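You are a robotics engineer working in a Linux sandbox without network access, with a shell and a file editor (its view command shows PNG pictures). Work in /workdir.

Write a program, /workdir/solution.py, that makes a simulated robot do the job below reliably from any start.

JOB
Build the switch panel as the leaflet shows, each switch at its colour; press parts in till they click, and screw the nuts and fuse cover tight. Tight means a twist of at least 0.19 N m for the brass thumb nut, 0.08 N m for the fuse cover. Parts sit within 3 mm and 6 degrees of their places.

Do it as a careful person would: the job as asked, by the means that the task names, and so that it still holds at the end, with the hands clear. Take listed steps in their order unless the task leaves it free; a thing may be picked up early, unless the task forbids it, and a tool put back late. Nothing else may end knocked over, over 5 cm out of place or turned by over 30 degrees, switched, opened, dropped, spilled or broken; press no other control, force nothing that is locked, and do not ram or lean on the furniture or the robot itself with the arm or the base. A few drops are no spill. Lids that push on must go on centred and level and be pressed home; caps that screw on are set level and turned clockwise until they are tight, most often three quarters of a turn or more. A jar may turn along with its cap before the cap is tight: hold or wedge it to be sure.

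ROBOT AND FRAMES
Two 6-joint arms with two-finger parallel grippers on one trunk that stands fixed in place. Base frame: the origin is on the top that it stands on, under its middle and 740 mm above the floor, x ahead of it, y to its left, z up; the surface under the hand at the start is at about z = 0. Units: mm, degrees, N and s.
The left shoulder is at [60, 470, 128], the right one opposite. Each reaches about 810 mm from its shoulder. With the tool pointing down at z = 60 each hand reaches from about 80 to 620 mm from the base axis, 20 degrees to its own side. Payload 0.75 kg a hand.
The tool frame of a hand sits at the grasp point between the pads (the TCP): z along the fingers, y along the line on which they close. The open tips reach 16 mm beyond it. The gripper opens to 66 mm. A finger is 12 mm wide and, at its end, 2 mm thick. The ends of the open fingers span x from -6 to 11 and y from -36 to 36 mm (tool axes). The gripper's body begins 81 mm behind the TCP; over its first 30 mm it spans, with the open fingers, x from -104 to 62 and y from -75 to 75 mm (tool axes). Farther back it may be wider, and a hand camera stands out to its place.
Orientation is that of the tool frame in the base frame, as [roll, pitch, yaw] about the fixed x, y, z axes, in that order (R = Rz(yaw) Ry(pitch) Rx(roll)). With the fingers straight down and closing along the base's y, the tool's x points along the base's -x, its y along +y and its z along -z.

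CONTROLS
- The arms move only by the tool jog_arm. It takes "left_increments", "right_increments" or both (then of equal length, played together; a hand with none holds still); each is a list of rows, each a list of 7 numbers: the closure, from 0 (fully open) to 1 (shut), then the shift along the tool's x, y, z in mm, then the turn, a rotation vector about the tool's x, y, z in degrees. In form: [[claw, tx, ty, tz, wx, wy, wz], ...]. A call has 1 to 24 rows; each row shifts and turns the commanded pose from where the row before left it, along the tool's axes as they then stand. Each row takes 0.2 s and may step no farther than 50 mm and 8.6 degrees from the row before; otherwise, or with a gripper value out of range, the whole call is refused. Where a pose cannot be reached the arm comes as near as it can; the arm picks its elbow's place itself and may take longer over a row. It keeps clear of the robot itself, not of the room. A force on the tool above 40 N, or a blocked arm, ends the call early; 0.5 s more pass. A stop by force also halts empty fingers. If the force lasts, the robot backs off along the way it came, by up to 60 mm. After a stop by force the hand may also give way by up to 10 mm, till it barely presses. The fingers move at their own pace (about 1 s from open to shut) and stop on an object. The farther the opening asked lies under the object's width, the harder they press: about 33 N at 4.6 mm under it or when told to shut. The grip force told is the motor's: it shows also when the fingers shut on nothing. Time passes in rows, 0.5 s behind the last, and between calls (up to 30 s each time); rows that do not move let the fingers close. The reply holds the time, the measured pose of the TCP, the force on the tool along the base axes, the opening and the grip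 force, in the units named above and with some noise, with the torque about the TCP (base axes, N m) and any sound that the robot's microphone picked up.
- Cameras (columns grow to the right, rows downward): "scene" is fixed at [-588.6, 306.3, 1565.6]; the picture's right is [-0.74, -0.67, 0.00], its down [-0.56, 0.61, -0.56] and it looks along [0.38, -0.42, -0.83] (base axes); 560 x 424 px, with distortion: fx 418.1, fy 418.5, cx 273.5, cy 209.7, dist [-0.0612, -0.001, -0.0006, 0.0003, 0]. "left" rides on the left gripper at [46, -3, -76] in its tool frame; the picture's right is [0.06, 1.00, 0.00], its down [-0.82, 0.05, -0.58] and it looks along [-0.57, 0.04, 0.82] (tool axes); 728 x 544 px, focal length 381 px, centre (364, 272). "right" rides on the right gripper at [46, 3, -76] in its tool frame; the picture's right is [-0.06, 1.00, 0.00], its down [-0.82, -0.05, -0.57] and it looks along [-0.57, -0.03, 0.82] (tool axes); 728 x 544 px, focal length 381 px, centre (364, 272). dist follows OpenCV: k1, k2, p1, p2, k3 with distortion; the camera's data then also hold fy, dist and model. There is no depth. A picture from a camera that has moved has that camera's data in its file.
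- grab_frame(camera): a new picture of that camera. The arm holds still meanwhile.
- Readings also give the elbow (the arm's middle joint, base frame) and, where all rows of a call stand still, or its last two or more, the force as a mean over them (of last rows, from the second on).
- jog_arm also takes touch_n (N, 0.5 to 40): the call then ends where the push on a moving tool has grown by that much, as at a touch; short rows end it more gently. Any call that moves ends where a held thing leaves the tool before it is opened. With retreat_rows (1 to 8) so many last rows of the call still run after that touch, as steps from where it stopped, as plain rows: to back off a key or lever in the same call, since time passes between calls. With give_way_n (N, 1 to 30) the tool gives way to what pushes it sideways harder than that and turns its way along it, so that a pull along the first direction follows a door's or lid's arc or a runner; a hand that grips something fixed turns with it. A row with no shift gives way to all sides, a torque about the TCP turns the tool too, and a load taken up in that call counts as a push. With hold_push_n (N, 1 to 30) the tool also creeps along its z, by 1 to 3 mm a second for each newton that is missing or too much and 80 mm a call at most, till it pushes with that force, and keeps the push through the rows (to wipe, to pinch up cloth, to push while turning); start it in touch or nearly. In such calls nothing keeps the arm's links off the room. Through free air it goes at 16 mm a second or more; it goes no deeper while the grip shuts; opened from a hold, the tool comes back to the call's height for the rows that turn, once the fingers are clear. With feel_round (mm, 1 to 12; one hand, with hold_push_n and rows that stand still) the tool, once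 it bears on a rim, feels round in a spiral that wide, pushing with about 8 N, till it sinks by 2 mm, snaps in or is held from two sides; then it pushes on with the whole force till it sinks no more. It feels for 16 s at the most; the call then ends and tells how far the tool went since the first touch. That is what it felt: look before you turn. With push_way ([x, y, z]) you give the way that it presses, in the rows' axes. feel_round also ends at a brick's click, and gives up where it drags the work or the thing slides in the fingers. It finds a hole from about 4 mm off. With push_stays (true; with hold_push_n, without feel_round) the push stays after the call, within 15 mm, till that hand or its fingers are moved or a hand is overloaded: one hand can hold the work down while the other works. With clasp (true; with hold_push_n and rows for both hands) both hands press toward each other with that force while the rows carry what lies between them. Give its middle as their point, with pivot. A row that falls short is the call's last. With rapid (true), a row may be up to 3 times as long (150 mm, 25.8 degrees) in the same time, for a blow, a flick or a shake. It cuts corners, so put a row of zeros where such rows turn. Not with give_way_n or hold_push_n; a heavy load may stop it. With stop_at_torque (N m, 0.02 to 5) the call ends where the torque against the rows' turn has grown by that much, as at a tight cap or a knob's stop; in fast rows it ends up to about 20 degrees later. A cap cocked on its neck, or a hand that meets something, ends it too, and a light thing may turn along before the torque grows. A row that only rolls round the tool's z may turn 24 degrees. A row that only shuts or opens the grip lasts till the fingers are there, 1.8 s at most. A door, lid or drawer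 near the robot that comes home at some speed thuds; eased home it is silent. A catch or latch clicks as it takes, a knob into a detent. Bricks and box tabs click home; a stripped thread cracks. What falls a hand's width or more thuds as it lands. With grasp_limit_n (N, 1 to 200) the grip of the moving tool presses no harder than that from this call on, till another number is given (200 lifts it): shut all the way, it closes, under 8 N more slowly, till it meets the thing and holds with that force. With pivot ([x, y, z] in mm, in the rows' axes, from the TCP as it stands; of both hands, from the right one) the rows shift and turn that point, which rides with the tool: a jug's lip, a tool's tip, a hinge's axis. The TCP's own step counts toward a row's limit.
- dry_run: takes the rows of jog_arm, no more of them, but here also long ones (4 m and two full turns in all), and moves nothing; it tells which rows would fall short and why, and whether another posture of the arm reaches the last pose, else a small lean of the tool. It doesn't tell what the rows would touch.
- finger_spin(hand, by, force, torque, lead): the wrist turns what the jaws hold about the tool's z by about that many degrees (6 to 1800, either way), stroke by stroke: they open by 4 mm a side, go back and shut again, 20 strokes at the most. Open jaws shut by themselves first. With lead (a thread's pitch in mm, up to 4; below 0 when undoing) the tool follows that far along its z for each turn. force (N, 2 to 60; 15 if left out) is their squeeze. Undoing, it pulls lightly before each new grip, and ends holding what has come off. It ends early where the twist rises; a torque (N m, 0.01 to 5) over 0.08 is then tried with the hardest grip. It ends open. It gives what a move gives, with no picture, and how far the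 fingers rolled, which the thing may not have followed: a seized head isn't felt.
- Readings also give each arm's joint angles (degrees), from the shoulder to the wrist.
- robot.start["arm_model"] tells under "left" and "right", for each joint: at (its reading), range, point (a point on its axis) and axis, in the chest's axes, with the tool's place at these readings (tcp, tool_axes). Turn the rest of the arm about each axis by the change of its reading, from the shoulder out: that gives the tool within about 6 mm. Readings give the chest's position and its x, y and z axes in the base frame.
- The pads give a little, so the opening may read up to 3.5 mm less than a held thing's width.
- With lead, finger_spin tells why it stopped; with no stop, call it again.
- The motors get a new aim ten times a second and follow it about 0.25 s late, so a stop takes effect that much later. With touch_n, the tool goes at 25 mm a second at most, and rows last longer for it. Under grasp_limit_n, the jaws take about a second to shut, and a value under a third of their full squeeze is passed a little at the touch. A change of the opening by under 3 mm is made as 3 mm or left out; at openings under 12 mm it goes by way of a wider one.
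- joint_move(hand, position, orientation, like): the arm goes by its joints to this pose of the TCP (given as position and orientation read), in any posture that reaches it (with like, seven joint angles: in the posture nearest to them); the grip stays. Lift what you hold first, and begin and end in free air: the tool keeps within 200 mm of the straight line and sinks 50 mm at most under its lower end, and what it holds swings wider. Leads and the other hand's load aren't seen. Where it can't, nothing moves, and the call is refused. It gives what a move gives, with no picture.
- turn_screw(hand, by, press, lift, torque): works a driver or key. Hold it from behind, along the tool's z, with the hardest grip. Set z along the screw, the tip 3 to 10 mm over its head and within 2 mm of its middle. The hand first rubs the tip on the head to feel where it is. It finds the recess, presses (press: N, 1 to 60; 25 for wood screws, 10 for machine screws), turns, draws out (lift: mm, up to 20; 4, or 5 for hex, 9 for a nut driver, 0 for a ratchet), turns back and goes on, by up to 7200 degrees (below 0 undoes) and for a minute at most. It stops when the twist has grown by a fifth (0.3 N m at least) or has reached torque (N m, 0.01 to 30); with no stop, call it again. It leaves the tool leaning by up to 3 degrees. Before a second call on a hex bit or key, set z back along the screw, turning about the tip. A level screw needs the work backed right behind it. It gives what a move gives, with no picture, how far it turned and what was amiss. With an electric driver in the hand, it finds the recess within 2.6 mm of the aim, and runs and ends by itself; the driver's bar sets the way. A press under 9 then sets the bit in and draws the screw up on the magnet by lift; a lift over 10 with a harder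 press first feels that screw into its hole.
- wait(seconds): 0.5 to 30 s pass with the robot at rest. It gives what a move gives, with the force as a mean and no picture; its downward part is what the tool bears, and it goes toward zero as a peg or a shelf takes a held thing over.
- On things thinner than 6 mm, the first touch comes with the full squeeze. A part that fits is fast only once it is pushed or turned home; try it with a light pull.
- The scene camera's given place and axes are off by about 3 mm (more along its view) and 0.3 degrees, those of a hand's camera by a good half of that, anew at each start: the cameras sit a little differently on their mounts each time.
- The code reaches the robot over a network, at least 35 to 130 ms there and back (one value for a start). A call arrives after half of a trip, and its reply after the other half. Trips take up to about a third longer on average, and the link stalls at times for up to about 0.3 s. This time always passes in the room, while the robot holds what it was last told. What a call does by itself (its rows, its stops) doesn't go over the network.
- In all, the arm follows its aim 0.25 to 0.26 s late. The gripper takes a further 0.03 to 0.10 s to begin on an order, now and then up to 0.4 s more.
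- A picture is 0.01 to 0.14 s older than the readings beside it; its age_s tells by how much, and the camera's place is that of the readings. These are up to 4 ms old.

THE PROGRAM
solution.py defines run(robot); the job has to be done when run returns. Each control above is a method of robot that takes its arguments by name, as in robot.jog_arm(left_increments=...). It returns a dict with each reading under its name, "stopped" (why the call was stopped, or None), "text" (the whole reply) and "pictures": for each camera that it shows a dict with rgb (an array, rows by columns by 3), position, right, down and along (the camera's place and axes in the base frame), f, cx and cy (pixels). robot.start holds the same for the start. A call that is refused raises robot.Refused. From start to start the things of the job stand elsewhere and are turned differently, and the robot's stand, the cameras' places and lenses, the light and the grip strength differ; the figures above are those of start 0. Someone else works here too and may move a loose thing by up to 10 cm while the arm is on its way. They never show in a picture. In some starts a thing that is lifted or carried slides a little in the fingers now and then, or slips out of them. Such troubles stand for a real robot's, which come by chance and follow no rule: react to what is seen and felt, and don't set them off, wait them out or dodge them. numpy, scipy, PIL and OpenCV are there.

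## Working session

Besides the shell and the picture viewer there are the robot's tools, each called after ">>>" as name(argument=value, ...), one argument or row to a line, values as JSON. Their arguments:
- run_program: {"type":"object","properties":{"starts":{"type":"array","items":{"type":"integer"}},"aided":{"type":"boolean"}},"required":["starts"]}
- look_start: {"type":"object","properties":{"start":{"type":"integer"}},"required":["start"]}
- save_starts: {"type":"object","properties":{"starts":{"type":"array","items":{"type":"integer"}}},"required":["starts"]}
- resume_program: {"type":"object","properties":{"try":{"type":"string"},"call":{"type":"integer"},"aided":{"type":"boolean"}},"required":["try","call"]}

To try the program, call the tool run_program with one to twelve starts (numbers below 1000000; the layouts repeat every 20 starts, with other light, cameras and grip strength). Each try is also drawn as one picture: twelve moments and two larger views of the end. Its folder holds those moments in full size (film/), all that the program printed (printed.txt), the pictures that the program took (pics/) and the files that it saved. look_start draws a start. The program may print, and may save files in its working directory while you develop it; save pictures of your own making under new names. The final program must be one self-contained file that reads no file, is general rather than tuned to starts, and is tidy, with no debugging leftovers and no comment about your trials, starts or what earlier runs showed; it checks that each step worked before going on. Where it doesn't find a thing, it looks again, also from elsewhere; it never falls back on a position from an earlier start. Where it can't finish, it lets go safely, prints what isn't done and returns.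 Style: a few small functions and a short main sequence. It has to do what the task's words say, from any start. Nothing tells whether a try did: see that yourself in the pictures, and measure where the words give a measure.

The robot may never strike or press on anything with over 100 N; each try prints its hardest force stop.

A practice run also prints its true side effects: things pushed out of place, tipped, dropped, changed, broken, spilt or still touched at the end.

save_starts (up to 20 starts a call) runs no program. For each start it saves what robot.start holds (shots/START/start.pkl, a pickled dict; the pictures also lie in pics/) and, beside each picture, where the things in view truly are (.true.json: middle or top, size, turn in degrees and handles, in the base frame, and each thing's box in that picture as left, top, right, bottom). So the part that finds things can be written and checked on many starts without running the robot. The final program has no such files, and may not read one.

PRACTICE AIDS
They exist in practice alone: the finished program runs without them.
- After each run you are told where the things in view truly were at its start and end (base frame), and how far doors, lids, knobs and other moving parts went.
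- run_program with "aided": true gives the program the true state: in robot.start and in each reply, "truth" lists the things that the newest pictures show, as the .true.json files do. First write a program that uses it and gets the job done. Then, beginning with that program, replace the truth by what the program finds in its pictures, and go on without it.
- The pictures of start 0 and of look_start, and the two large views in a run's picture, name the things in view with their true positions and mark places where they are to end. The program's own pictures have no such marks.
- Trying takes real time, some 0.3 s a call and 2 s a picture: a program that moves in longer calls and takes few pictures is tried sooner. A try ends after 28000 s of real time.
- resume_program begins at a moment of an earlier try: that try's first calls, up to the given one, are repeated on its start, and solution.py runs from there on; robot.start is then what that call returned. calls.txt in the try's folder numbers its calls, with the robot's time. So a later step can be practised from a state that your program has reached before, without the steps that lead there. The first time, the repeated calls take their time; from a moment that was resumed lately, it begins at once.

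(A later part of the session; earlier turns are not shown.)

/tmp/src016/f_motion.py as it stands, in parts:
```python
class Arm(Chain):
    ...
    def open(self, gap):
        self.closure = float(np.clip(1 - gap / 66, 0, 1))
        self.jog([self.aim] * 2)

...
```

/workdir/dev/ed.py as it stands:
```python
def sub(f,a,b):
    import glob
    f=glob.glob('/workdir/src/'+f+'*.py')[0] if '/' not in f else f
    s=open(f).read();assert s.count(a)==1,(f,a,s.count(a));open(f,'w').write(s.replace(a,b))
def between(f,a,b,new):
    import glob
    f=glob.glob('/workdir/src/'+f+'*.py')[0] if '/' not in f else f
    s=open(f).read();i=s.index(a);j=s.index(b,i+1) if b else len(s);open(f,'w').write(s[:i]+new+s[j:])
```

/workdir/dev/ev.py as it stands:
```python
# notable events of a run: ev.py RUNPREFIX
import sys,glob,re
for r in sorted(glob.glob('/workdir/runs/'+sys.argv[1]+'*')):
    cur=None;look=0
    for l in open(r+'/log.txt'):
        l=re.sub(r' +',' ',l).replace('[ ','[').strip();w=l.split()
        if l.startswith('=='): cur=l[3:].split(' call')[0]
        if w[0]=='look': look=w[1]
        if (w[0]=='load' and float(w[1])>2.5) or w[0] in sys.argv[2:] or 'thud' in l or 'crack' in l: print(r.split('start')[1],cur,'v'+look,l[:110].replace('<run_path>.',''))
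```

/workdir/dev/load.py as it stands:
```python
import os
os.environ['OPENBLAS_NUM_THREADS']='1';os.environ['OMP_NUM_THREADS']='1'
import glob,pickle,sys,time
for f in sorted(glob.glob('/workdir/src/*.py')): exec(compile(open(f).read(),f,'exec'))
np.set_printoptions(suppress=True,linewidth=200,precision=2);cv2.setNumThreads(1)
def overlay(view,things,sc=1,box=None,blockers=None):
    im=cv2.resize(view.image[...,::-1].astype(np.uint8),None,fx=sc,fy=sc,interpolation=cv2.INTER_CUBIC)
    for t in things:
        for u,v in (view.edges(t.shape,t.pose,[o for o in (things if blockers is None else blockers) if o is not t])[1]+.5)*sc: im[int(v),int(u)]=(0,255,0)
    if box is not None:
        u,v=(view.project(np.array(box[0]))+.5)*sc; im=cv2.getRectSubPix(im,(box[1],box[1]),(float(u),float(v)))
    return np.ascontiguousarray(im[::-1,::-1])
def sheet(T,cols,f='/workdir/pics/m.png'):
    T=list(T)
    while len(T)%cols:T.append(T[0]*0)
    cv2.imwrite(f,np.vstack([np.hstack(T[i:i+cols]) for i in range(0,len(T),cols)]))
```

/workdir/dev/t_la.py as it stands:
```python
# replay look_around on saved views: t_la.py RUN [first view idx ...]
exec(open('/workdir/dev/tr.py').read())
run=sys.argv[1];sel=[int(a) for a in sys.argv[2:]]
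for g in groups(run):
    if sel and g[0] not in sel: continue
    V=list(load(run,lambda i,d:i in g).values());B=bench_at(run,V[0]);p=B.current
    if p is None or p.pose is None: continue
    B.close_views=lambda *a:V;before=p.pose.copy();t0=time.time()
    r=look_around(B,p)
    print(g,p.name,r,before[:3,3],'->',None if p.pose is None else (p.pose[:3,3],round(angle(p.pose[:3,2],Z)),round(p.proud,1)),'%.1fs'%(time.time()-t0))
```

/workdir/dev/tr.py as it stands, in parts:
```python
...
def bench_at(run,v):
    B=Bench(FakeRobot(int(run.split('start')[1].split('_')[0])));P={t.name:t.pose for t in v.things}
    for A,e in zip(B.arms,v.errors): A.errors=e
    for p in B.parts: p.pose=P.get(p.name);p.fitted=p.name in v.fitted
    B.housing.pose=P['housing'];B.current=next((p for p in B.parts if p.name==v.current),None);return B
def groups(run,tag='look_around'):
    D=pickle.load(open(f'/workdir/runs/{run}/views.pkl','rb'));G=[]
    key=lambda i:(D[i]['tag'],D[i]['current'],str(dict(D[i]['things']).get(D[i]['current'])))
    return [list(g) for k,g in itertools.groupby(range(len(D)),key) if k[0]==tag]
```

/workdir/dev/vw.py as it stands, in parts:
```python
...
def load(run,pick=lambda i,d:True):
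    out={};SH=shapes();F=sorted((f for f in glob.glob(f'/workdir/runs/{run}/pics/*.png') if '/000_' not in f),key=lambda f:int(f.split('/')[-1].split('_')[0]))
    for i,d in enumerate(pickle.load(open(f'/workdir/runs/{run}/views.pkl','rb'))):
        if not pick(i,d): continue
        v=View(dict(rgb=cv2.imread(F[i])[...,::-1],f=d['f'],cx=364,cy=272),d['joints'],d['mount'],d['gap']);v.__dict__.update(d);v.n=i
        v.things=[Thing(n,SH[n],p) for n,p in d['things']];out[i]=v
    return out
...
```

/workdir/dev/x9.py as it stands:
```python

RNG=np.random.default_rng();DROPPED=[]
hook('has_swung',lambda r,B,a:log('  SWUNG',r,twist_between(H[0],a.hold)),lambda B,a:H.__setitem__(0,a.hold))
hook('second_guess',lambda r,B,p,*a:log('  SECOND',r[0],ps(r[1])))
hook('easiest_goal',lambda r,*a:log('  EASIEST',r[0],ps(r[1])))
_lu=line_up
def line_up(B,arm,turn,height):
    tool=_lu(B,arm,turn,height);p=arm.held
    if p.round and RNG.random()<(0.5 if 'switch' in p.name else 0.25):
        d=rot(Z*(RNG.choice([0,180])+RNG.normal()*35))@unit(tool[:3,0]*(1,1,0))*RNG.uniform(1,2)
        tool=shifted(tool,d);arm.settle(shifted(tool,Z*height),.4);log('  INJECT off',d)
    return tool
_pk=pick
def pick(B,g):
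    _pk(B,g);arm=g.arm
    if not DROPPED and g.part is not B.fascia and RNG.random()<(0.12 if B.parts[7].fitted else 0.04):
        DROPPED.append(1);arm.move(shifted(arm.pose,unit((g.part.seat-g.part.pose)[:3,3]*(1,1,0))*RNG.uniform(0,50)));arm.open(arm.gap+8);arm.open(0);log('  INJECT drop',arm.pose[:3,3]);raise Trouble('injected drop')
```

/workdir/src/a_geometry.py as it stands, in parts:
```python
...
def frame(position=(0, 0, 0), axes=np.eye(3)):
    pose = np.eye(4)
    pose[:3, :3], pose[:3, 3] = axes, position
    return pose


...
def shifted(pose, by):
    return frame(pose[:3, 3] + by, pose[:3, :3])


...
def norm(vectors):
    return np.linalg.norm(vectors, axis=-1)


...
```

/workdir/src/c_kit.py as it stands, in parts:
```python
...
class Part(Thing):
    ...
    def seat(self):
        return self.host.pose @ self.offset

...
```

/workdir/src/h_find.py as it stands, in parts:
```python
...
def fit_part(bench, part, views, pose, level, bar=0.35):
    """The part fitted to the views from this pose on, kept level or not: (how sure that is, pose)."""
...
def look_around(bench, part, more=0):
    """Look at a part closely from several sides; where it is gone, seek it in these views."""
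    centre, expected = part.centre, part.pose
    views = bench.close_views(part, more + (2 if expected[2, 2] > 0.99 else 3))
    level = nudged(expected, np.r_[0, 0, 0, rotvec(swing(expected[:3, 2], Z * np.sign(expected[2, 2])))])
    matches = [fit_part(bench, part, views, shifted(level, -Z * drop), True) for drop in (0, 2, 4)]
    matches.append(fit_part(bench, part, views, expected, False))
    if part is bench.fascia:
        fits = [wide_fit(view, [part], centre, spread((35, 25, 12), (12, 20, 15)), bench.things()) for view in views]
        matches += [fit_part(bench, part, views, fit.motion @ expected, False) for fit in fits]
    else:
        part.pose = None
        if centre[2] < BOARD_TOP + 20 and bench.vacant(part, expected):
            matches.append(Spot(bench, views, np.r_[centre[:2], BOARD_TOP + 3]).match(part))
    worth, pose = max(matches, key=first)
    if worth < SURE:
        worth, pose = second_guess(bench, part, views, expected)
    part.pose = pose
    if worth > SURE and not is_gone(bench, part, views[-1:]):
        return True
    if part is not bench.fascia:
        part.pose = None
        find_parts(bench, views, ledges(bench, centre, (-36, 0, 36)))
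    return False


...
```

>>> run_program(
  starts=[123,80,81,82,84,85,86,87,89,94,97,99],
  aided=true,
)

```text
start 123: the program ran to its end; ended at 2288 s after 1332 calls; force stops 0; side effects: none; picture: runs/023_start123/film.png
truly, at the start (base frame, mm): led driver middle [197.0, 355.0, 22.0], turned 36.0 degrees; dimmer unit middle [437.0, 31.0, 41.0], turned -97.0 degrees; plywood fascia middle [370.0, 10.0, 37.0], turned -90.0 degrees; terminal block middle [290.0, -342.0, 21.0], turned -21.0 degrees; brass thumb nut middle [391.0, -319.0, 22.0], turned 7.0 degrees; brass thumb nut middle [441.0, -320.0, 22.0], turned 83.0 degrees; red snap-in switch middle [260.0, 225.0, 31.0], turned -90.0 degrees; green snap-in switch middle [260.0, 325.0, 31.0], turned -90.0 degrees; blue snap-in switch middle [260.0, 275.0, 31.0], turned -90.0 degrees; round outlet middle [210.0, -205.0, 33.0], turned -90.0 degrees; dimmer knob middle [129.0, -121.0, 8.0], turned -135.0 degrees; fuse cover middle [408.0, -177.0, 25.0], turned -18.0 degrees; panel housing middle [255.0, 10.0, 42.0], turned -90.0 degrees; switch panel board middle [320.0, 10.0, 19.0], turned -90.0 degrees; switch panel leaflet middle [603.0, 18.0, 133.0], turned -94.0 degrees
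truly, at the end (base frame, mm): plywood fascia middle [255.0, 10.0, 53.0], turned -90.0 degrees; brass thumb nut middle [255.0, 142.0, 65.0], turned -5.0 degrees; brass thumb nut middle [254.0, -120.0, 65.0], turned 24.0 degrees; red snap-in switch middle [255.0, 106.0, 51.0], turned -120.0 degrees; green snap-in switch middle [255.0, 74.0, 51.0], turned -120.0 degrees; blue snap-in switch middle [255.0, 42.0, 51.0], turned -156.0 degrees; round outlet middle [255.0, -32.0, 53.0], turned -73.0 degrees; dimmer knob middle [255.0, 6.0, 68.0], turned -29.0 degrees; fuse cover middle [255.0, -76.0, 69.0], turned 12.0 degrees
left nut: twist 0.27 N m
right nut: injected drop
right nut: the right arm stopped: stopped in row 3 (right hand): the held thing left the tool; the commanded pose is now the measured one
fuse cover: twist 0.16 N m
The panel is built.

start 80: the program ran to its end; ended at 2875 s after 1421 calls; force stops 0; side effects: none; picture: runs/023_start80/film.png
truly, at the start (base frame, mm): led driver middle [214.0, 345.0, 22.0], turned 113.0 degrees; dimmer unit middle [459.0, 340.0, 41.0], turned 36.0 degrees; plywood fascia middle [420.0, 10.0, 37.0], turned -90.0 degrees; fuse middle [260.0, -258.0, 35.0], turned -90.0 degrees; terminal block middle [510.0, -266.0, 21.0], turned 87.0 degrees; brass thumb nut middle [478.0, -138.0, 22.0], turned -167.0 degrees; brass thumb nut middle [256.0, -319.0, 22.0], turned 83.0 degrees; red snap-in switch middle [310.0, 225.0, 31.0], turned -90.0 degrees; green snap-in switch middle [310.0, 325.0, 31.0], turned -90.0 degrees; blue snap-in switch middle [310.0, 275.0, 31.0], turned -90.0 degrees; round outlet middle [260.0, -205.0, 33.0], turned -90.0 degrees; dimmer knob middle [225.0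, -117.0, 23.0], turned -147.0 degrees; fuse cover middle [348.0, -337.0, 25.0], turned 17.0 degrees; panel housing middle [305.0, 10.0, 42.0], turned -90.0 degrees; switch panel board middle [370.0, 10.0, 19.0], turned -90.0 degrees; switch panel leaflet middle [652.0, 15.0, 133.0], turned -89.0 degrees
truly, at the end (base frame, mm): plywood fascia middle [305.0, 10.0, 53.0], turned -90.0 degrees; fuse middle [305.0, -76.0, 58.0], turned -80.0 degrees; brass thumb nut middle [305.0, 142.0, 65.0], turned 133.0 degrees; brass thumb nut middle [305.0, -120.0, 65.0], turned 84.0 degrees; red snap-in switch middle [305.0, 106.0, 51.0], turned -123.0 degrees; green snap-in switch middle [305.0, 74.0, 51.0], turned -136.0 degrees; blue snap-in switch middle [305.0, 42.0, 51.0], turned -135.0 degrees; round outlet middle [305.0, -32.0, 53.0], turned -60.0 degrees; dimmer knob middle [304.0, 7.0, 68.0], turned -102.0 degrees; fuse cover middle [348.0, -337.0, 25.0], turned 17.0 degrees
left nut: injected drop
left nut: the right arm stopped: stopped in row 7 (right hand): the held thing left the tool; the commanded pose is now the measured one
left nut: twist 0.27 N m
right nut: twist 0.27 N m
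fuse: there is no way to take it
fuse: there is no way to take it
fuse: there is no way to take it
fuse: there is no way to take it
fuse: there is no way to take it
fuse: there is no way to take it
fuse: there is no way to take it
fuse: there is no way to take it
fuse: there is no way to take it
fuse: there is no way to take it
fuse: there is no way to take it
fuse: there is no way to take it
fuse: there is no way to take it
Stopped: the fuse could not be fitted. Not done: fuse, fuse cover

start 81: the program ran to its end; ended at 2431 s after 1314 calls; force stops 0; side effects: none; picture: runs/023_start81/film.png
truly, at the start (base frame, mm): led driver middle [103.0, 137.0, 19.0], turned 131.0 degrees; dimmer unit middle [91.0, 271.0, 34.0], turned -55.0 degrees; plywood fascia middle [320.0, 10.0, 37.0], turned -90.0 degrees; terminal block middle [365.0, -183.0, 21.0], turned -105.0 degrees; brass thumb nut middle [403.0, -232.0, 22.0], turned -101.0 degrees; brass thumb nut middle [140.0, -141.0, 22.0], turned -9.0 degrees; red snap-in switch middle [210.0, 225.0, 31.0], turned -90.0 degrees; green snap-in switch middle [210.0, 325.0, 31.0], turned -90.0 degrees; blue snap-in switch middle [210.0, 275.0, 31.0], turned -90.0 degrees; round outlet middle [160.0, -205.0, 33.0], turned -90.0 degrees; dimmer knob middle [72.0, -190.0, 8.0], turned -115.0 degrees; fuse cover middle [257.0, -216.0, 25.0], turned -178.0 degrees; switch panel board middle [270.0, 10.0, 19.0], turned -90.0 degrees; panel housing middle [205.0, 10.0, 42.0], turned -90.0 degrees; switch panel leaflet middle [568.0, 75.0, 133.0], turned -90.0 degrees
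truly, at the end (base frame, mm): plywood fascia middle [205.0, 9.0, 53.0], turned -90.0 degrees; fuse middle [205.0, -77.0, 58.0], turned -73.0 degrees; brass thumb nut middle [205.0, 141.0, 65.0], turned -76.0 degrees; red snap-in switch middle [205.0, 105.0, 51.0], turned -125.0 degrees; green snap-in switch middle [205.0, 73.0, 51.0], turned -135.0 degrees; blue snap-in switch middle [205.0, 41.0, 51.0], turned -135.0 degrees; round outlet middle [205.0, -33.0, 53.0], turned -75.0 degrees; dimmer knob middle [205.0, 6.0, 68.0], turned -10.0 degrees; fuse cover middle [205.0, -77.0, 69.0], turned -148.0 degrees
terminal block: injected drop
left nut: it has moved
left nut: twist 0.28 N m
right nut: twist 0.26 N m
fuse cover: twist 0.14 N m
The panel is built.

start 82: the program ran to its end; ended at 1988 s after 1124 calls; force stops 0; side effects: none; picture: runs/023_start82/film.png
truly, at the start (base frame, mm): led driver middle [462.0, 271.0, 22.0], turned 5.0 degrees; dimmer unit middle [437.0, 43.0, 41.0], turned 62.0 degrees; plywood fascia middle [370.0, 10.0, 37.0], turned -90.0 degrees; terminal block middle [304.0, -256.0, 21.0], turned -118.0 degrees; brass thumb nut middle [174.0, 61.0, 22.0], turned 29.0 degrees; brass thumb nut middle [454.0, -129.0, 22.0], turned -60.0 degrees; red snap-in switch middle [260.0, 225.0, 31.0], turned -90.0 degrees; green snap-in switch middle [260.0, 325.0, 31.0], turned -90.0 degrees; blue snap-in switch middle [260.0, 275.0, 31.0], turned -90.0 degrees; dimmer knob middle [425.0, -187.0, 23.0], turned -96.0 degrees; fuse cover middle [386.0, -385.0, 11.0], turned 143.0 degrees; panel housing middle [255.0, 10.0, 42.0], turned -90.0 degrees; switch panel board middle [320.0, 10.0, 19.0], turned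 -90.0 degrees; switch panel leaflet middle [620.0, 6.0, 133.0], turned -91.0 degrees
truly, at the end (base frame, mm): dimmer unit middle [255.0, 6.0, 47.0], turned 90.0 degrees; plywood fascia middle [255.0, 10.0, 53.0], turned -90.0 degrees; terminal block middle [255.0, -54.0, 27.0], turned -90.0 degrees; brass thumb nut middle [255.0, 141.0, 65.0], turned 43.0 degrees; brass thumb nut middle [255.0, -121.0, 65.0], turned -106.0 degrees; red snap-in switch middle [255.0, 106.0, 51.0], turned -119.0 degrees; green snap-in switch middle [255.0, 74.0, 51.0], turned -119.0 degrees; blue snap-in switch middle [255.0, 42.0, 51.0], turned -136.0 degrees; round outlet middle [255.0, -32.0, 53.0], turned -73.0 degrees; dimmer knob middle [255.0, 6.0, 68.0], turned -62.0 degrees; fuse cover middle [255.0, -76.0, 69.0], turned -102.0 degrees
LED driver: injected drop
left nut: twist 0.25 N m
right nut: twist 0.26 N m
fuse cover: it has moved
fuse cover: twist 0.16 N m
The panel is built.

start 84: the program ran to its end; ended at 1947 s after 1090 calls; force stops 0; side effects: none; picture: runs/023_start84/film.png
truly, at the start (base frame, mm): led driver middle [485.0, 76.0, 22.0], turned -86.0 degrees; dimmer unit middle [235.0, 73.0, 41.0], turned 164.0 degrees; plywood fascia middle [420.0, 10.0, 37.0], turned -90.0 degrees; fuse middle [260.0, -258.0, 35.0], turned -90.0 degrees; terminal block middle [196.0, -345.0, 14.0], turned -89.0 degrees; brass thumb nut middle [490.0, -308.0, 22.0], turned 58.0 degrees; brass thumb nut middle [382.0, -185.0, 22.0], turned 35.0 degrees; red snap-in switch middle [310.0, 225.0, 31.0], turned -90.0 degrees; green snap-in switch middle [310.0, 325.0, 31.0], turned -90.0 degrees; blue snap-in switch middle [310.0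, 275.0, 31.0], turned -90.0 degrees; round outlet middle [260.0, -205.0, 33.0], turned -90.0 degrees; dimmer knob middle [238.0, -45.0, 23.0], turned -76.0 degrees; fuse cover middle [196.0, -227.0, 10.0], turned 53.0 degrees; panel housing middle [305.0, 10.0, 42.0], turned -90.0 degrees; switch panel board middle [370.0, 10.0, 19.0], turned -90.0 degrees; switch panel leaflet middle [673.0, -53.0, 133.0], turned -91.0 degrees
truly, at the end (base frame, mm): dimmer unit middle [304.0, 7.0, 47.0], turned -90.0 degrees; plywood fascia middle [305.0, 10.0, 53.0], turned -90.0 degrees; brass thumb nut middle [305.0, -120.0, 65.0], turned 44.0 degrees; brass thumb nut middle [306.0, 142.0, 65.0], turned -55.0 degrees; red snap-in switch middle [305.0, 106.0, 51.0], turned -120.0 degrees; green snap-in switch middle [305.0, 74.0, 51.0], turned -123.0 degrees; blue snap-in switch middle [305.0, 42.0, 51.0], turned -134.0 degrees; round outlet middle [305.0, -32.0, 53.0], turned -75.0 degrees; dimmer knob middle [304.0, 7.0, 68.0], turned -1.0 degrees; fuse cover middle [305.0, -76.0, 69.0], turned 126.0 degrees
left nut: twist 0.26 N m
right nut: twist 0.25 N m
fuse cover: twist 0.16 N m
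The panel is built.

start 85: the program ran to its end; ended at 2123 s after 1215 calls; force stops 0; side effects: none; picture: runs/023_start85/film.png
truly, at the start (base frame, mm): led driver middle [221.0, 97.0, 22.0], turned -173.0 degrees; dimmer unit middle [373.0, 342.0, 41.0], turned -168.0 degrees; plywood fascia middle [420.0, 10.0, 37.0], turned -90.0 degrees; fuse middle [260.0, -258.0, 35.0], turned -90.0 degrees; terminal block middle [232.0, -340.0, 21.0], turned -76.0 degrees; brass thumb nut middle [481.0, -74.0, 22.0], turned 80.0 degrees; brass thumb nut middle [282.0, -159.0, 22.0], turned 174.0 degrees; red snap-in switch middle [310.0, 225.0, 31.0], turned -90.0 degrees; green snap-in switch middle [310.0, 325.0, 31.0], turned -90.0 degrees; blue snap-in switch middle [310.0, 275.0, 31.0], turned -90.0 degrees; round outlet middle [260.0, -205.0, 33.0], turned -90.0 degrees; dimmer knob middle [321.0, -245.0, 23.0], turned 23.0 degrees; fuse cover middle [464.0, -251.0, 25.0], turned -79.0 degrees; panel housing middle [305.0, 10.0, 42.0], turned -90.0 degrees; switch panel board middle [370.0, 10.0, 19.0], turned -90.0 degrees; switch panel leaflet middle [656.0, -63.0, 133.0], turned -87.0 degrees
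truly, at the end (base frame, mm): dimmer unit middle [305.0, 7.0, 47.0], turned -90.0 degrees; plywood fascia middle [306.0, 11.0, 53.0], turned -90.0 degrees; terminal block middle [305.0, -54.0, 27.0], turned -90.0 degrees; brass thumb nut middle [306.0, 141.0, 65.0], turned 79.0 degrees; brass thumb nut middle [305.0, -121.0, 65.0], turned 147.0 degrees; red snap-in switch middle [306.0, 107.0, 51.0], turned -128.0 degrees; green snap-in switch middle [306.0, 75.0, 51.0], turned -134.0 degrees; blue snap-in switch middle [306.0, 43.0, 51.0], turned -122.0 degrees; round outlet middle [306.0, -31.0, 53.0], turned -73.0 degrees; dimmer knob middle [305.0, 7.0, 68.0], turned 41.0 degrees; fuse cover middle [305.0, -75.0, 69.0], turned -49.0 degrees
left nut: twist 0.27 N m
right nut: twist 0.26 N m
fuse cover: twist 0.18 N m
The panel is built.

start 86: the program ran to its end; ended at 2459 s after 1295 calls; force stops 0; side effects: none; picture: runs/023_start86/film.png
truly, at the start (base frame, mm): led driver middle [486.0, 275.0, 22.0], turned 161.0 degrees; dimmer unit middle [295.0, 342.0, 31.0], turned -180.0 degrees; plywood fascia middle [420.0, -40.0, 37.0], turned -90.0 degrees; fuse middle [260.0, -308.0, 35.0], turned -90.0 degrees; terminal block middle [366.0, -382.0, 21.0], turned 1.0 degrees; brass thumb nut middle [281.0, -409.0, 10.0], turned 121.0 degrees; red snap-in switch middle [310.0, 175.0, 31.0], turned -90.0 degrees; green snap-in switch middle [310.0, 275.0, 31.0], turned -90.0 degrees; blue snap-in switch middle [310.0, 225.0, 31.0], turned -90.0 degrees; round outlet middle [260.0, -255.0, 33.0], turned -90.0 degrees; dimmer knob middle [498.0, -230.0, 23.0], turned 97.0 degrees; fuse cover middle [216.0, -317.0, 25.0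], turned 101.0 degrees; panel housing middle [305.0, -40.0, 42.0], turned -90.0 degrees; switch panel board middle [370.0, -40.0, 19.0], turned -90.0 degrees; switch panel leaflet middle [661.0, -104.0, 133.0], turned -92.0 degrees
truly, at the end (base frame, mm): plywood fascia middle [305.0, -41.0, 53.0], turned -90.0 degrees; fuse middle [305.0, -127.0, 58.0], turned -56.0 degrees; brass thumb nut middle [305.0, 90.0, 65.0], turned -14.0 degrees; red snap-in switch middle [305.0, 55.0, 51.0], turned -122.0 degrees; green snap-in switch middle [305.0, 23.0, 51.0], turned -139.0 degrees; blue snap-in switch middle [305.0, -9.0, 51.0], turned -135.0 degrees; round outlet middle [305.0, -83.0, 53.0], turned -60.0 degrees; dimmer knob middle [304.0, -45.0, 68.0], turned 120.0 degrees; fuse cover middle [305.0, -127.0, 69.0], turned 131.0 degrees
left nut: twist 0.25 N m
right nut: twist 0.28 N m
knob: injected drop
fuse cover: twist 0.17 N m
The panel is built.

start 87: the program ran to its end; ended at 2117 s after 1237 calls; force stops 0; side effects: none; picture: runs/023_start87/film.png
truly, at the start (base frame, mm): led driver middle [471.0, 217.0, 22.0], turned -45.0 degrees; dimmer unit middle [374.0, 310.0, 41.0], turned -88.0 degrees; plywood fascia middle [420.0, -40.0, 37.0], turned -90.0 degrees; terminal block middle [347.0, -360.0, 21.0], turned 84.0 degrees; brass thumb nut middle [513.0, -161.0, 22.0], turned 2.0 degrees; brass thumb nut middle [491.0, -233.0, 22.0], turned 39.0 degrees; red snap-in switch middle [310.0, 175.0, 31.0], turned -90.0 degrees; green snap-in switch middle [310.0, 275.0, 31.0], turned -90.0 degrees; blue snap-in switch middle [310.0, 225.0, 31.0], turned -90.0 degrees; round outlet middle [260.0, -255.0, 33.0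], turned -90.0 degrees; dimmer knob middle [475.0, -60.0, 23.0], turned 9.0 degrees; fuse cover middle [240.0, -378.0, 25.0], turned -34.0 degrees; panel housing middle [305.0, -40.0, 42.0], turned -90.0 degrees; switch panel board middle [370.0, -40.0, 19.0], turned -90.0 degrees; switch panel leaflet middle [658.0, -69.0, 133.0], turned -91.0 degrees
truly, at the end (base frame, mm): plywood fascia middle [305.0, -40.0, 53.0], turned -90.0 degrees; brass thumb nut middle [305.0, 91.0, 65.0], turned -105.0 degrees; brass thumb nut middle [304.0, -171.0, 65.0], turned 8.0 degrees; round outlet middle [305.0, -82.0, 53.0], turned -60.0 degrees; fuse cover middle [305.0, -126.0, 69.0], turned 166.0 degrees
left nut: twist 0.26 N m
right nut: twist 0.25 N m
fuse cover: twist 0.15 N m
The panel is built.

start 89: the program ran to its end; ended at 2294 s after 1245 calls; force stops 0; side effects: none; picture: runs/023_start89/film.png
truly, at the start (base frame, mm): dimmer unit middle [406.0, 181.0, 41.0], turned 150.0 degrees; plywood fascia middle [320.0, 10.0, 37.0], turned -90.0 degrees; terminal block middle [133.0, 43.0, 21.0], turned 113.0 degrees; brass thumb nut middle [333.0, -319.0, 22.0], turned -72.0 degrees; brass thumb nut middle [97.0, -275.0, 7.0], turned 165.0 degrees; red snap-in switch middle [210.0, 225.0, 31.0], turned -90.0 degrees; green snap-in switch middle [210.0, 325.0, 31.0], turned -90.0 degrees; blue snap-in switch middle [210.0, 275.0, 31.0], turned -90.0 degrees; round outlet middle [160.0, -205.0, 33.0], turned -90.0 degrees; dimmer knob middle [118.0, -95.0, 23.0], turned -52.0 degrees; fuse cover middle [144.0, -293.0, 25.0], turned 115.0 degrees; panel housing middle [205.0, 10.0, 42.0], turned -90.0 degrees; switch panel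 board middle [270.0, 10.0, 19.0], turned -90.0 degrees; switch panel leaflet middle [551.0, 38.0, 133.0], turned -92.0 degrees
truly, at the end (base frame, mm): dimmer unit middle [204.0, 6.0, 47.0], turned 90.0 degrees; plywood fascia middle [204.0, 10.0, 53.0], turned -90.0 degrees; brass thumb nut middle [204.0, -122.0, 65.0], turned -67.0 degrees; brass thumb nut middle [205.0, 140.0, 65.0], turned 29.0 degrees; red snap-in switch middle [205.0, 106.0, 51.0], turned -123.0 degrees; green snap-in switch middle [204.0, 74.0, 51.0], turned -136.0 degrees; blue snap-in switch middle [204.0, 42.0, 51.0], turned -136.0 degrees; round outlet middle [204.0, -32.0, 53.0], turned -58.0 degrees; dimmer knob middle [204.0, 6.0, 68.0], turned -66.0 degrees; fuse cover middle [204.0, -76.0, 69.0], turned 128.0 degrees
left nut: twist 0.26 N m
right nut: it has moved
right nut: twist 0.26 N m
fuse: injected drop
fuse cover: twist 0.15 N m
The panel is built.

start 94: the program ran to its end; ended at 2189 s after 1274 calls; force stops 0; side effects: none; picture: runs/023_start94/film.png
truly, at the start (base frame, mm): led driver middle [444.0, 333.0, 22.0], turned 151.0 degrees; dimmer unit middle [269.0, 393.0, 33.0], turned 157.0 degrees; plywood fascia middle [420.0, 10.0, 37.0], turned -90.0 degrees; fuse middle [260.0, -258.0, 35.0], turned -90.0 degrees; terminal block middle [198.0, -89.0, 12.0], turned -4.0 degrees; brass thumb nut middle [303.0, -240.0, 22.0], turned -4.0 degrees; brass thumb nut middle [401.0, -297.0, 22.0], turned -135.0 degrees; red snap-in switch middle [310.0, 225.0, 31.0], turned -90.0 degrees; green snap-in switch middle [310.0, 325.0, 31.0], turned -90.0 degrees; blue snap-in switch middle [310.0, 275.0, 31.0], turned -90.0 degrees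; round outlet middle [260.0, -205.0, 33.0], turned -90.0 degrees; dimmer knob middle [386.0, -234.0, 23.0], turned 14.0 degrees; fuse cover middle [213.0, -234.0, 25.0], turned -109.0 degrees; panel housing middle [305.0, 10.0, 42.0], turned -90.0 degrees; switch panel board middle [370.0, 10.0, 19.0], turned -90.0 degrees; switch panel leaflet middle [661.0, 18.0, 133.0], turned -87.0 degrees
truly, at the end (base frame, mm): dimmer unit middle [305.0, 6.0, 47.0], turned 90.0 degrees; plywood fascia middle [305.0, 10.0, 53.0], turned -90.0 degrees; terminal block middle [305.0, -54.0, 27.0], turned 90.0 degrees; brass thumb nut middle [305.0, 141.0, 65.0], turned -87.0 degrees; brass thumb nut middle [304.0, -121.0, 65.0], turned -123.0 degrees; red snap-in switch middle [305.0, 106.0, 51.0], turned -139.0 degrees; green snap-in switch middle [305.0, 74.0, 51.0], turned -135.0 degrees; blue snap-in switch middle [305.0, 42.0, 51.0], turned -135.0 degrees; round outlet middle [305.0, -32.0, 53.0], turned -73.0 degrees; dimmer knob middle [305.0, 6.0, 68.0], turned 44.0 degrees; fuse cover middle [305.0, -76.0, 69.0], turned -64.0 degrees
terminal block: injected drop
left nut: twist 0.24 N m
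right nut: twist 0.26 N m
fuse cover: twist 0.15 N m
The panel is built.

start 97: the program ran to its end; ended at 2679 s after 1495 calls; force stops 0; side effects: none; picture: runs/023_start97/film.png
truly, at the start (base frame, mm): led driver middle [174.0, 249.0, 22.0], turned -47.0 degrees; dimmer unit middle [429.0, 271.0, 41.0], turned 43.0 degrees; plywood fascia middle [370.0, -40.0, 37.0], turned -90.0 degrees; terminal block middle [334.0, -327.0, 21.0], turned -12.0 degrees; brass thumb nut middle [462.0, -224.0, 22.0], turned 49.0 degrees; brass thumb nut middle [433.0, -129.0, 22.0], turned -165.0 degrees; red snap-in switch middle [260.0, 175.0, 31.0], turned -90.0 degrees; green snap-in switch middle [260.0, 275.0, 31.0], turned -90.0 degrees; blue snap-in switch middle [260.0, 225.0, 31.0], turned -90.0 degrees; dimmer knob middle [339.0, -420.0, 12.0], turned 179.0 degrees; panel housing middle [255.0, -40.0, 42.0], turned -90.0 degrees; switch panel board middle [320.0, -40.0, 19.0], turned -90.0 degrees; switch panel leaflet middle [615.0, -19.0, 133.0], turned -84.0 degrees
truly, at the end (base frame, mm): dimmer unit middle [254.0, -44.0, 47.0], turned 90.0 degrees; plywood fascia middle [255.0, -39.0, 53.0], turned -90.0 degrees; terminal block middle [255.0, -103.0, 27.0], turned -90.0 degrees; brass thumb nut middle [255.0, -170.0, 65.0], turned -58.0 degrees; brass thumb nut middle [255.0, 92.0, 65.0], turned 177.0 degrees; red snap-in switch middle [254.0, 57.0, 51.0], turned -122.0 degrees; green snap-in switch middle [254.0, 25.0, 51.0], turned -134.0 degrees; blue snap-in switch middle [255.0, -7.0, 51.0], turned -141.0 degrees; round outlet middle [255.0, -81.0, 53.0], turned -60.0 degrees; dimmer knob middle [254.0, -44.0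, 68.0], turned -180.0 degrees; fuse cover middle [255.0, -125.0, 69.0], turned 61.0 degrees
left nut: twist 0.29 N m
right nut: twist 0.27 N m
fuse: injected drop
fuse: the hand does not get at it
fuse: the hand does not get at it
fuse cover: twist 0.14 N m
The panel is built.

start 99: the program ran to its end; ended at 2206 s after 1326 calls; force stops 0; side effects: none; picture: runs/023_start99/film.png
truly, at the start (base frame, mm): led driver middle [364.0, 265.0, 22.0], turned -62.0 degrees; dimmer unit middle [184.0, 242.0, 31.0], turned 85.0 degrees; plywood fascia middle [420.0, 60.0, 37.0], turned -90.0 degrees; fuse middle [260.0, -208.0, 35.0], turned -90.0 degrees; terminal block middle [319.0, -291.0, 21.0], turned -54.0 degrees; brass thumb nut middle [200.0, -55.0, 9.0], turned 83.0 degrees; brass thumb nut middle [222.0, -273.0, 22.0], turned 84.0 degrees; red snap-in switch middle [310.0, 275.0, 31.0], turned -90.0 degrees; green snap-in switch middle [310.0, 375.0, 31.0], turned -90.0 degrees; blue snap-in switch middle [310.0, 325.0, 31.0], turned -90.0 degrees; round outlet middle [260.0, -155.0, 33.0], turned -90.0 degrees; dimmer knob middle [461.0, -215.0, 23.0], turned 38.0 degrees; fuse cover middle [500.0, -38.0, 25.0], turned 62.0 degrees; panel housing middle [305.0, 60.0, 42.0], turned -90.0 degrees; switch panel board middle [370.0, 60.0, 19.0], turned -90.0 degrees; switch panel leaflet middle [648.0, 46.0, 133.0], turned -88.0 degrees
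truly, at the end (base frame, mm): dimmer unit middle [305.0, 56.0, 47.0], turned -90.0 degrees; plywood fascia middle [305.0, 60.0, 53.0], turned -90.0 degrees; terminal block middle [305.0, -4.0, 27.0], turned -90.0 degrees; brass thumb nut middle [305.0, 191.0, 65.0], turned 68.0 degrees; brass thumb nut middle [304.0, -71.0, 65.0], turned 68.0 degrees; red snap-in switch middle [305.0, 156.0, 51.0], turned -132.0 degrees; green snap-in switch middle [305.0, 124.0, 51.0], turned -134.0 degrees; blue snap-in switch middle [305.0, 92.0, 51.0], turned -148.0 degrees; round outlet middle [305.0, 18.0, 53.0], turned -60.0 degrees; dimmer knob middle [305.0, 56.0, 68.0], turned 85.0 degrees; fuse cover middle [305.0, -26.0, 69.0], turned 76.0 degrees
left nut: twist 0.27 N m
right nut: twist 0.26 N m
fuse cover: twist 0.14 N m
The panel is built.
```

```bash
cd /workdir; ./lg 023_start80 | sed -n '/== fuse call/,$p' | cut -c1-120 | head -30; python dev/ev.py 023 SWUNG SECOND EASIEST | grep -v " load " | cut -c1-90 | awk '!($1==80&&$2=="fuse"&&n++>1)'; grep -c "INJECT off" runs/023*/log.txt | cut -d: -f2 | tr '\n' ' '
```

```text
== fuse call 1051 cpu 158
 look 164 r q 0.75 n 742 0.72
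 look 165 r q 0.87 n 386 0.23
 seen True [-110.3 -268. 19.5] tilt 0 yaw 0 proud inf TRUE [-110. -268.] z19.0 t0
 move right pitch 0 final [-65.4 -85. 42.2] tilt 0 yaw 15
 look 166 r q 0.83 n 433 0.38
 look 167 r q 0.86 n 335 0.29
 picked gap 4.90 hold [-0.8 0. -2.1 -0.1 -0.4 0.4]
 look 168 r q 0.67 n 511 0.60
 look 169 r q 0.70 n 489 0.59
 load 0.33 [-0.3 -0.2 -0.1 0.2 -0.3 0.] gap 4.90
 look 170 r q 0.78 n 462 0.40
 load 0.21 [0.1 0. -0.1 0.1 -0.1 -0.] gap 4.90
 lined [0.2 0.1 27.3 -0.1 -0.1 0.1] host [-65.5 -0.5 53.]
 INJECT off [-0.8 -1.8 0.]
 lowered [-0.4 0.5 25.3 0.4 0.1 -0.1] [-0.7 -0.4 10.5]
 FEEL True [0. -0.3 21.6 -0.7 -0.4 0.5] [-1. -1.2 0.8]
 lowered [0.5 0.1 11.8 0.1 -0.3 0.] [0.5 -1.9 7.]
 FEEL True [0.2 -0.3 9.8 -0.3 -0.2 0.1] [-1.3 -1.5 3.7]
 lowered [0.3 -0.3 9.6 -0.1 0.1 -0.1] [-0.9 -1.7 7.4]
== fuse call 1098 cpu 162
 look 171 r q 0.75 n 989 0.81
 look 172 r q 0.81 n 717 0.82
 SECOND 0.00 [-66.9 -88.7 52.9] tilt 0 yaw 15
 found fuse [-29.2 -14.7 23.8] tilt 56 yaw -12 | fuse cover [-21.6 -347.6 14.8] tilt 0 yaw -0
 seen False [-29.2 -14.7 23.8] tilt 56 yaw -12 proud inf TRUE [-65. -86.] z42.0 t0
 look 173 r q 0.76 n 957 0.82
 look 174 r q 0.84 n 810 0.59
 look 175 r q 0.68 n 660 0.42
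 look 176 l q 0.68 n 921 0.82
123 right nut v77 SECOND -0.00 [116.9 -329.5 56.8] tilt 1 yaw -0
80 left nut v61 SECOND -0.00 [87.1 -116. 55.4] tilt 1 yaw -0
80 left nut v68 SECOND -0.00 [88.4 -112.3 54.7] tilt 1 yaw -0
80 red switch v112 SWUNG False [0. 0. 0. 0. 0. 0.]
80 fuse v172 SECOND 0.00 [-66.9 -88.7 52.9] tilt 0 yaw 15
80 fuse v176 SECOND -0.00 [-33.4 -13.3 23.1] tilt 59 yaw -4
81 terminal block v23 SECOND -0.00 [70.8 -175.1 52.9] tilt 0 yaw 165
81 left nut v74 SECOND -0.00 [82.1 -17.2 14.7] tilt 0 yaw -0
81 green switch v122 SWUNG True [2.7 0. -0.1 -0. 8.4 0. ]
81 green switch v122 EASIEST 2.33 [-64.3 63.6 38.9] tilt 0 yaw -45
82 LED driver v43 SECOND -0.00 [136.2 257.3 53.2] tilt 1 yaw 94
86 knob v130 SECOND -0.00 [118.5 -180.6 48.8] tilt 0 yaw 1
86 fuse v162 SWUNG False [0. 0. 0. 0. 0. 0.]
86 fuse v167 SECOND 0.00 [-66.2 -87.9 51.5] tilt 0 yaw 30
86 fuse v171 SECOND -0.00 [-98.9 -111. 25.3] tilt 95 yaw -1
87 fuse cover v155 SECOND -0.00 [-67.9 -87.4 65.3] tilt 0 yaw 30
89 right nut v81 SECOND -0.00 [64.4 -327.9 15. ] tilt 0 yaw -0
89 fuse v171 SECOND -0.00 [-99.7 -223.5 55.8] tilt 0 yaw -0
94 terminal block v29 SECOND -0.00 [60.4 -239.1 53.8] tilt 0 yaw 152
97 fuse v149 SECOND 0.00 [-104.6 -250.9 58.1] tilt 1 yaw 0
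99 fuse v154 SWUNG False [0. 0. 0. 0. 0. 0.]
2 4 3 3 1 2 4 4 2 2 4 2 
```

```bash
cd /workdir; ./lg 023_start80 | sed -n '/== fuse call 1098/,$p' | grep "seen\|found" | cut -c1-75 | sed -n '3,7p'; ./lg 023_start86 | sed -n '/== fuse call/,/== fuse cover/p' | grep "seen\|found\|lowered" | cut -c1-95 | tail -8; python - <<'E'
exec(open('dev/ed.py').read())
sub('h_','''    matches = [fit_part(bench, part, views, shifted(level, -Z * drop), True) for drop in (0, 2, 4)]
''','''    guesses = [shifted(level, -Z * drop) for drop in (0, 2, 4)]
    if norm(expected[:3, 3] - part.seat[:3, 3]) < 20:
        guesses += [frame(part.seat[:3, 3] + Z * height, level[:3, :3]) for height in (0, 3)]
    matches = [fit_part(bench, part, views, guess, True) for guess in guesses]
''')
E
python dev/t_la.py 023_start80 171;python dev/t_la.py 023_start86 166; python dev/t_la.py 023_start87 154; cat > dev/t_empty.py <<'E'
# would an empty seat pass for a seated part?  uses the last close views of the part before
exec(open('/workdir/dev/tr.py').read())
for r in sorted(glob.glob('/workdir/runs/023*')):
    run=r.split('/')[-1];D=pickle.load(open(r+'/views.pkl','rb'));out=[]
    for before,name in(('outlet','fuse'),('terminal block','dimmer'),('dimmer','LED driver'),('fuse','fuse')):
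        g=[g for g in groups(run) if D[g[0]]['current']==before][-1];V=list(load(run,lambda i,d:i in g).values());B=bench_at(run,V[0]);p=next(p for p in B.parts if p.name==name)
        out.append('%s %.0f'%(name,max(fit_part(B,p,V,shifted(p.seat,Z*h),True)[0] for h in(0,3))))
    print(run[-3:],out)
E
python dev/t_empty.py; for s in 123 80; do ./lg 023_start$s | grep -B14 "TEXT.*left the tool" | grep " tw" | awk '{printf "%s:%s%s%s%s ", $2,$3,$5,$6,$7} END {print ""}'; done
```

```text
 found fuse None | fuse cover [-21.6 -347.6 14.8] tilt 0 yaw -0
 seen False None proud 0 TRUE [-65. -86.] z42.0 t0
 found fuse None | fuse cover [-21.6 -347.6 14.8] tilt 0 yaw -0
 found fuse [-29.8 -41. 23.4] tilt 55 yaw -12 | fuse cover [-21.6 -347.6 14
 seen False [-29.8 -41. 23.4] tilt 55 yaw -12 proud inf TRUE [-65. -86.] z4
 found fuse [-99.3 -109.3 26.7] tilt 92 yaw -1 | fuse cover [-154.1 -276.9 15.5] tilt 0 yaw 0
 seen False [-99.3 -109.3 26.7] tilt 92 yaw -1 proud inf TRUE [-65. -87.] z42.0 t0
 found fuse None | fuse cover [-154.1 -276.9 15.5] tilt 0 yaw 0
 seen False None proud 0 TRUE [-65. -87.] z42.0 t0
 found fuse None | fuse cover [-154.1 -276.9 15.5] tilt 0 yaw 0
 seen True [-65.1 -86.6 46.6] tilt 0 yaw 30 proud 4.58 TRUE [-65. -87.] z42.0 t0
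 lowered [0.2 0.6 -4.4 0.2 -0.1 -0.1] [-0.4 -0.2 0.7]
 seen True [-65.2 -86.9 41.4] tilt 0 yaw 30 proud -0.57 TRUE [-65. -87.] z42.0 t0
[171, 172] fuse True [-65.74 -87.95  53.09] -> (array([-65.21, -86.15,  42.02]), 0, np.float64(-0.2)) 0.1s
[166, 167] fuse True [-66.02 -88.83  51.45] -> (array([-65.04, -86.97,  41.14]), 0, np.float64(-0.8)) 0.1s
[154, 155] fuse cover False [-64.77 -87.62  65.29] -> (array([82.34, 58.34, 33.97]), 180, inf) 12.1s
123 ['fuse 0', 'dimmer -0', 'LED driver -0', 'fuse 23']
t80 ['fuse 7', 'dimmer -0', 'LED driver -0', 'fuse -0']
t81 ['fuse 5', 'dimmer -0', 'LED driver -0', 'fuse 22']
t82 ['fuse 5', 'dimmer -0', 'LED driver -0', 'fuse 20']
t84 ['fuse 0', 'dimmer -0', 'LED driver -0', 'fuse 16']
t85 ['fuse 7', 'dimmer -0', 'LED driver -0', 'fuse 22']
t86 ['fuse 5', 'dimmer -0', 'LED driver -0', 'fuse 16']
t87 ['fuse 8', 'dimmer -0', 'LED driver -0', 'fuse 19']
t89 ['fuse 0', 'dimmer -0', 'LED driver -0', 'fuse 15']
t94 ['fuse 0', 'dimmer -0', 'LED driver -0', 'fuse 18']
t97 ['fuse 0', 'dimmer -0', 'LED driver -0', 'fuse 16']
t99 ['fuse 0', 'dimmer -0', 'LED driver -0', 'fuse 20']
-28:0.07[1.2-3.2-0.1] -25:0.10[0.5-4.7-0.1] -22:0.13[-1.4-4.70.] -20:0.22[0.1-3.82.2] -17:0.25[-1.7-5.92.2] -14:0.12[-1.9-6.43.2] -10:-0.01[-5.6-12.73.9] -8:0.06[-5.9-13.5.4] -5:0.30[-2.9-10.53.] -3:0.38[-5.4-12.3.9] 1:0.08[-7.1-14.95.6] 4:0.11[-7.2-14.76.9] 6:0.16[-8.7-16.86.6] 9:0.14[-7.9-14.95.6] 
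```

```bash
cd /workdir; ./lg 023_start80 | grep -v "^ look" | grep -B4 -A3 "TEXT.*left the tool" | cut -c1-250 | sed 's/the commanded pose is now the measured one//'; ./lg 023_start87 | sed -n '/== fuse cover/,$p' | grep "seen\|found\|lowered\|INJ" | cut -c1-110 | head -8; python dev/vw.py 023_start87 2 1.5 n154@-65,-86,70,220 n155@-65,-86,70,220
```

```text
 found left nut [89.3 -115.7 14.6] tilt 0 yaw 0 | right nut [-114. -329.2 14.6] tilt 0 yaw -0 | red switch [-60. 215. 19.] tilt 0 yaw 0 | green switch [-60. 315. 19.] tilt 0 yaw 0 | blue switch [-60. 265. 19.] tilt 0 yaw 0 | knob [-145.1 -127. 14.7] 
 seen False [89.3 -115.7 14.6] tilt 0 yaw 0 proud inf TRUE [89. -115.] z15.0 t0 TRUE [-114. -329.] z15.0 t0
 seen True [89.2 -116. 14.8] tilt 0 yaw -0 proud inf TRUE [89. -115.] z15.0 t0 TRUE [-114. -329.] z15.0 t0
 move right pitch 0 STAGE [-130. -40. 15.] tilt 0 yaw -30
 TEXT 621.20 ['stopped in row 7 (right hand): the held thing left the tool; ']
 RECOVER call 336 (array([91.9, -113.5, 70.6]), 0.0, -0.8) <run_path>.Trouble: the right arm stopped: stopped in row 7 (right hand): the held thing left the tool;  ['install', 'advance', 'pick', 'pick', 'move
== left nut call 340 cpu 100
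 SECOND -0.00 [88.4 -112.3 54.7] tilt 1 yaw -0
 seen True [-130.3 -338.3 15.2] tilt 0 yaw -0 proud inf TRUE [-130. -338.] z15.0 t0
 INJECT off [-0.1 -1.3 0.]
 lowered [0.3 -0.3 6.3 0.1 0. -0.2] [-0.4 -1. 5.5]
 found fuse cover [82.3 58.3 34.] tilt 180 yaw -0
 seen False [82.3 58.3 34.] tilt 180 yaw -0 proud inf TRUE [81. 58.] z15.0 t180
 seen True [81.5 58. 35.] tilt 180 yaw -0 proud inf TRUE [81. 58.] z15.0 t180
 lowered [1. 0.9 0.3 -0.1 -0.6 0.5] [1.8 1.7 7.5]
 seen True [53.1 -219.6 26.7] tilt 90 yaw -14 proud inf TRUE [51. -229.] z12.0 t90
```

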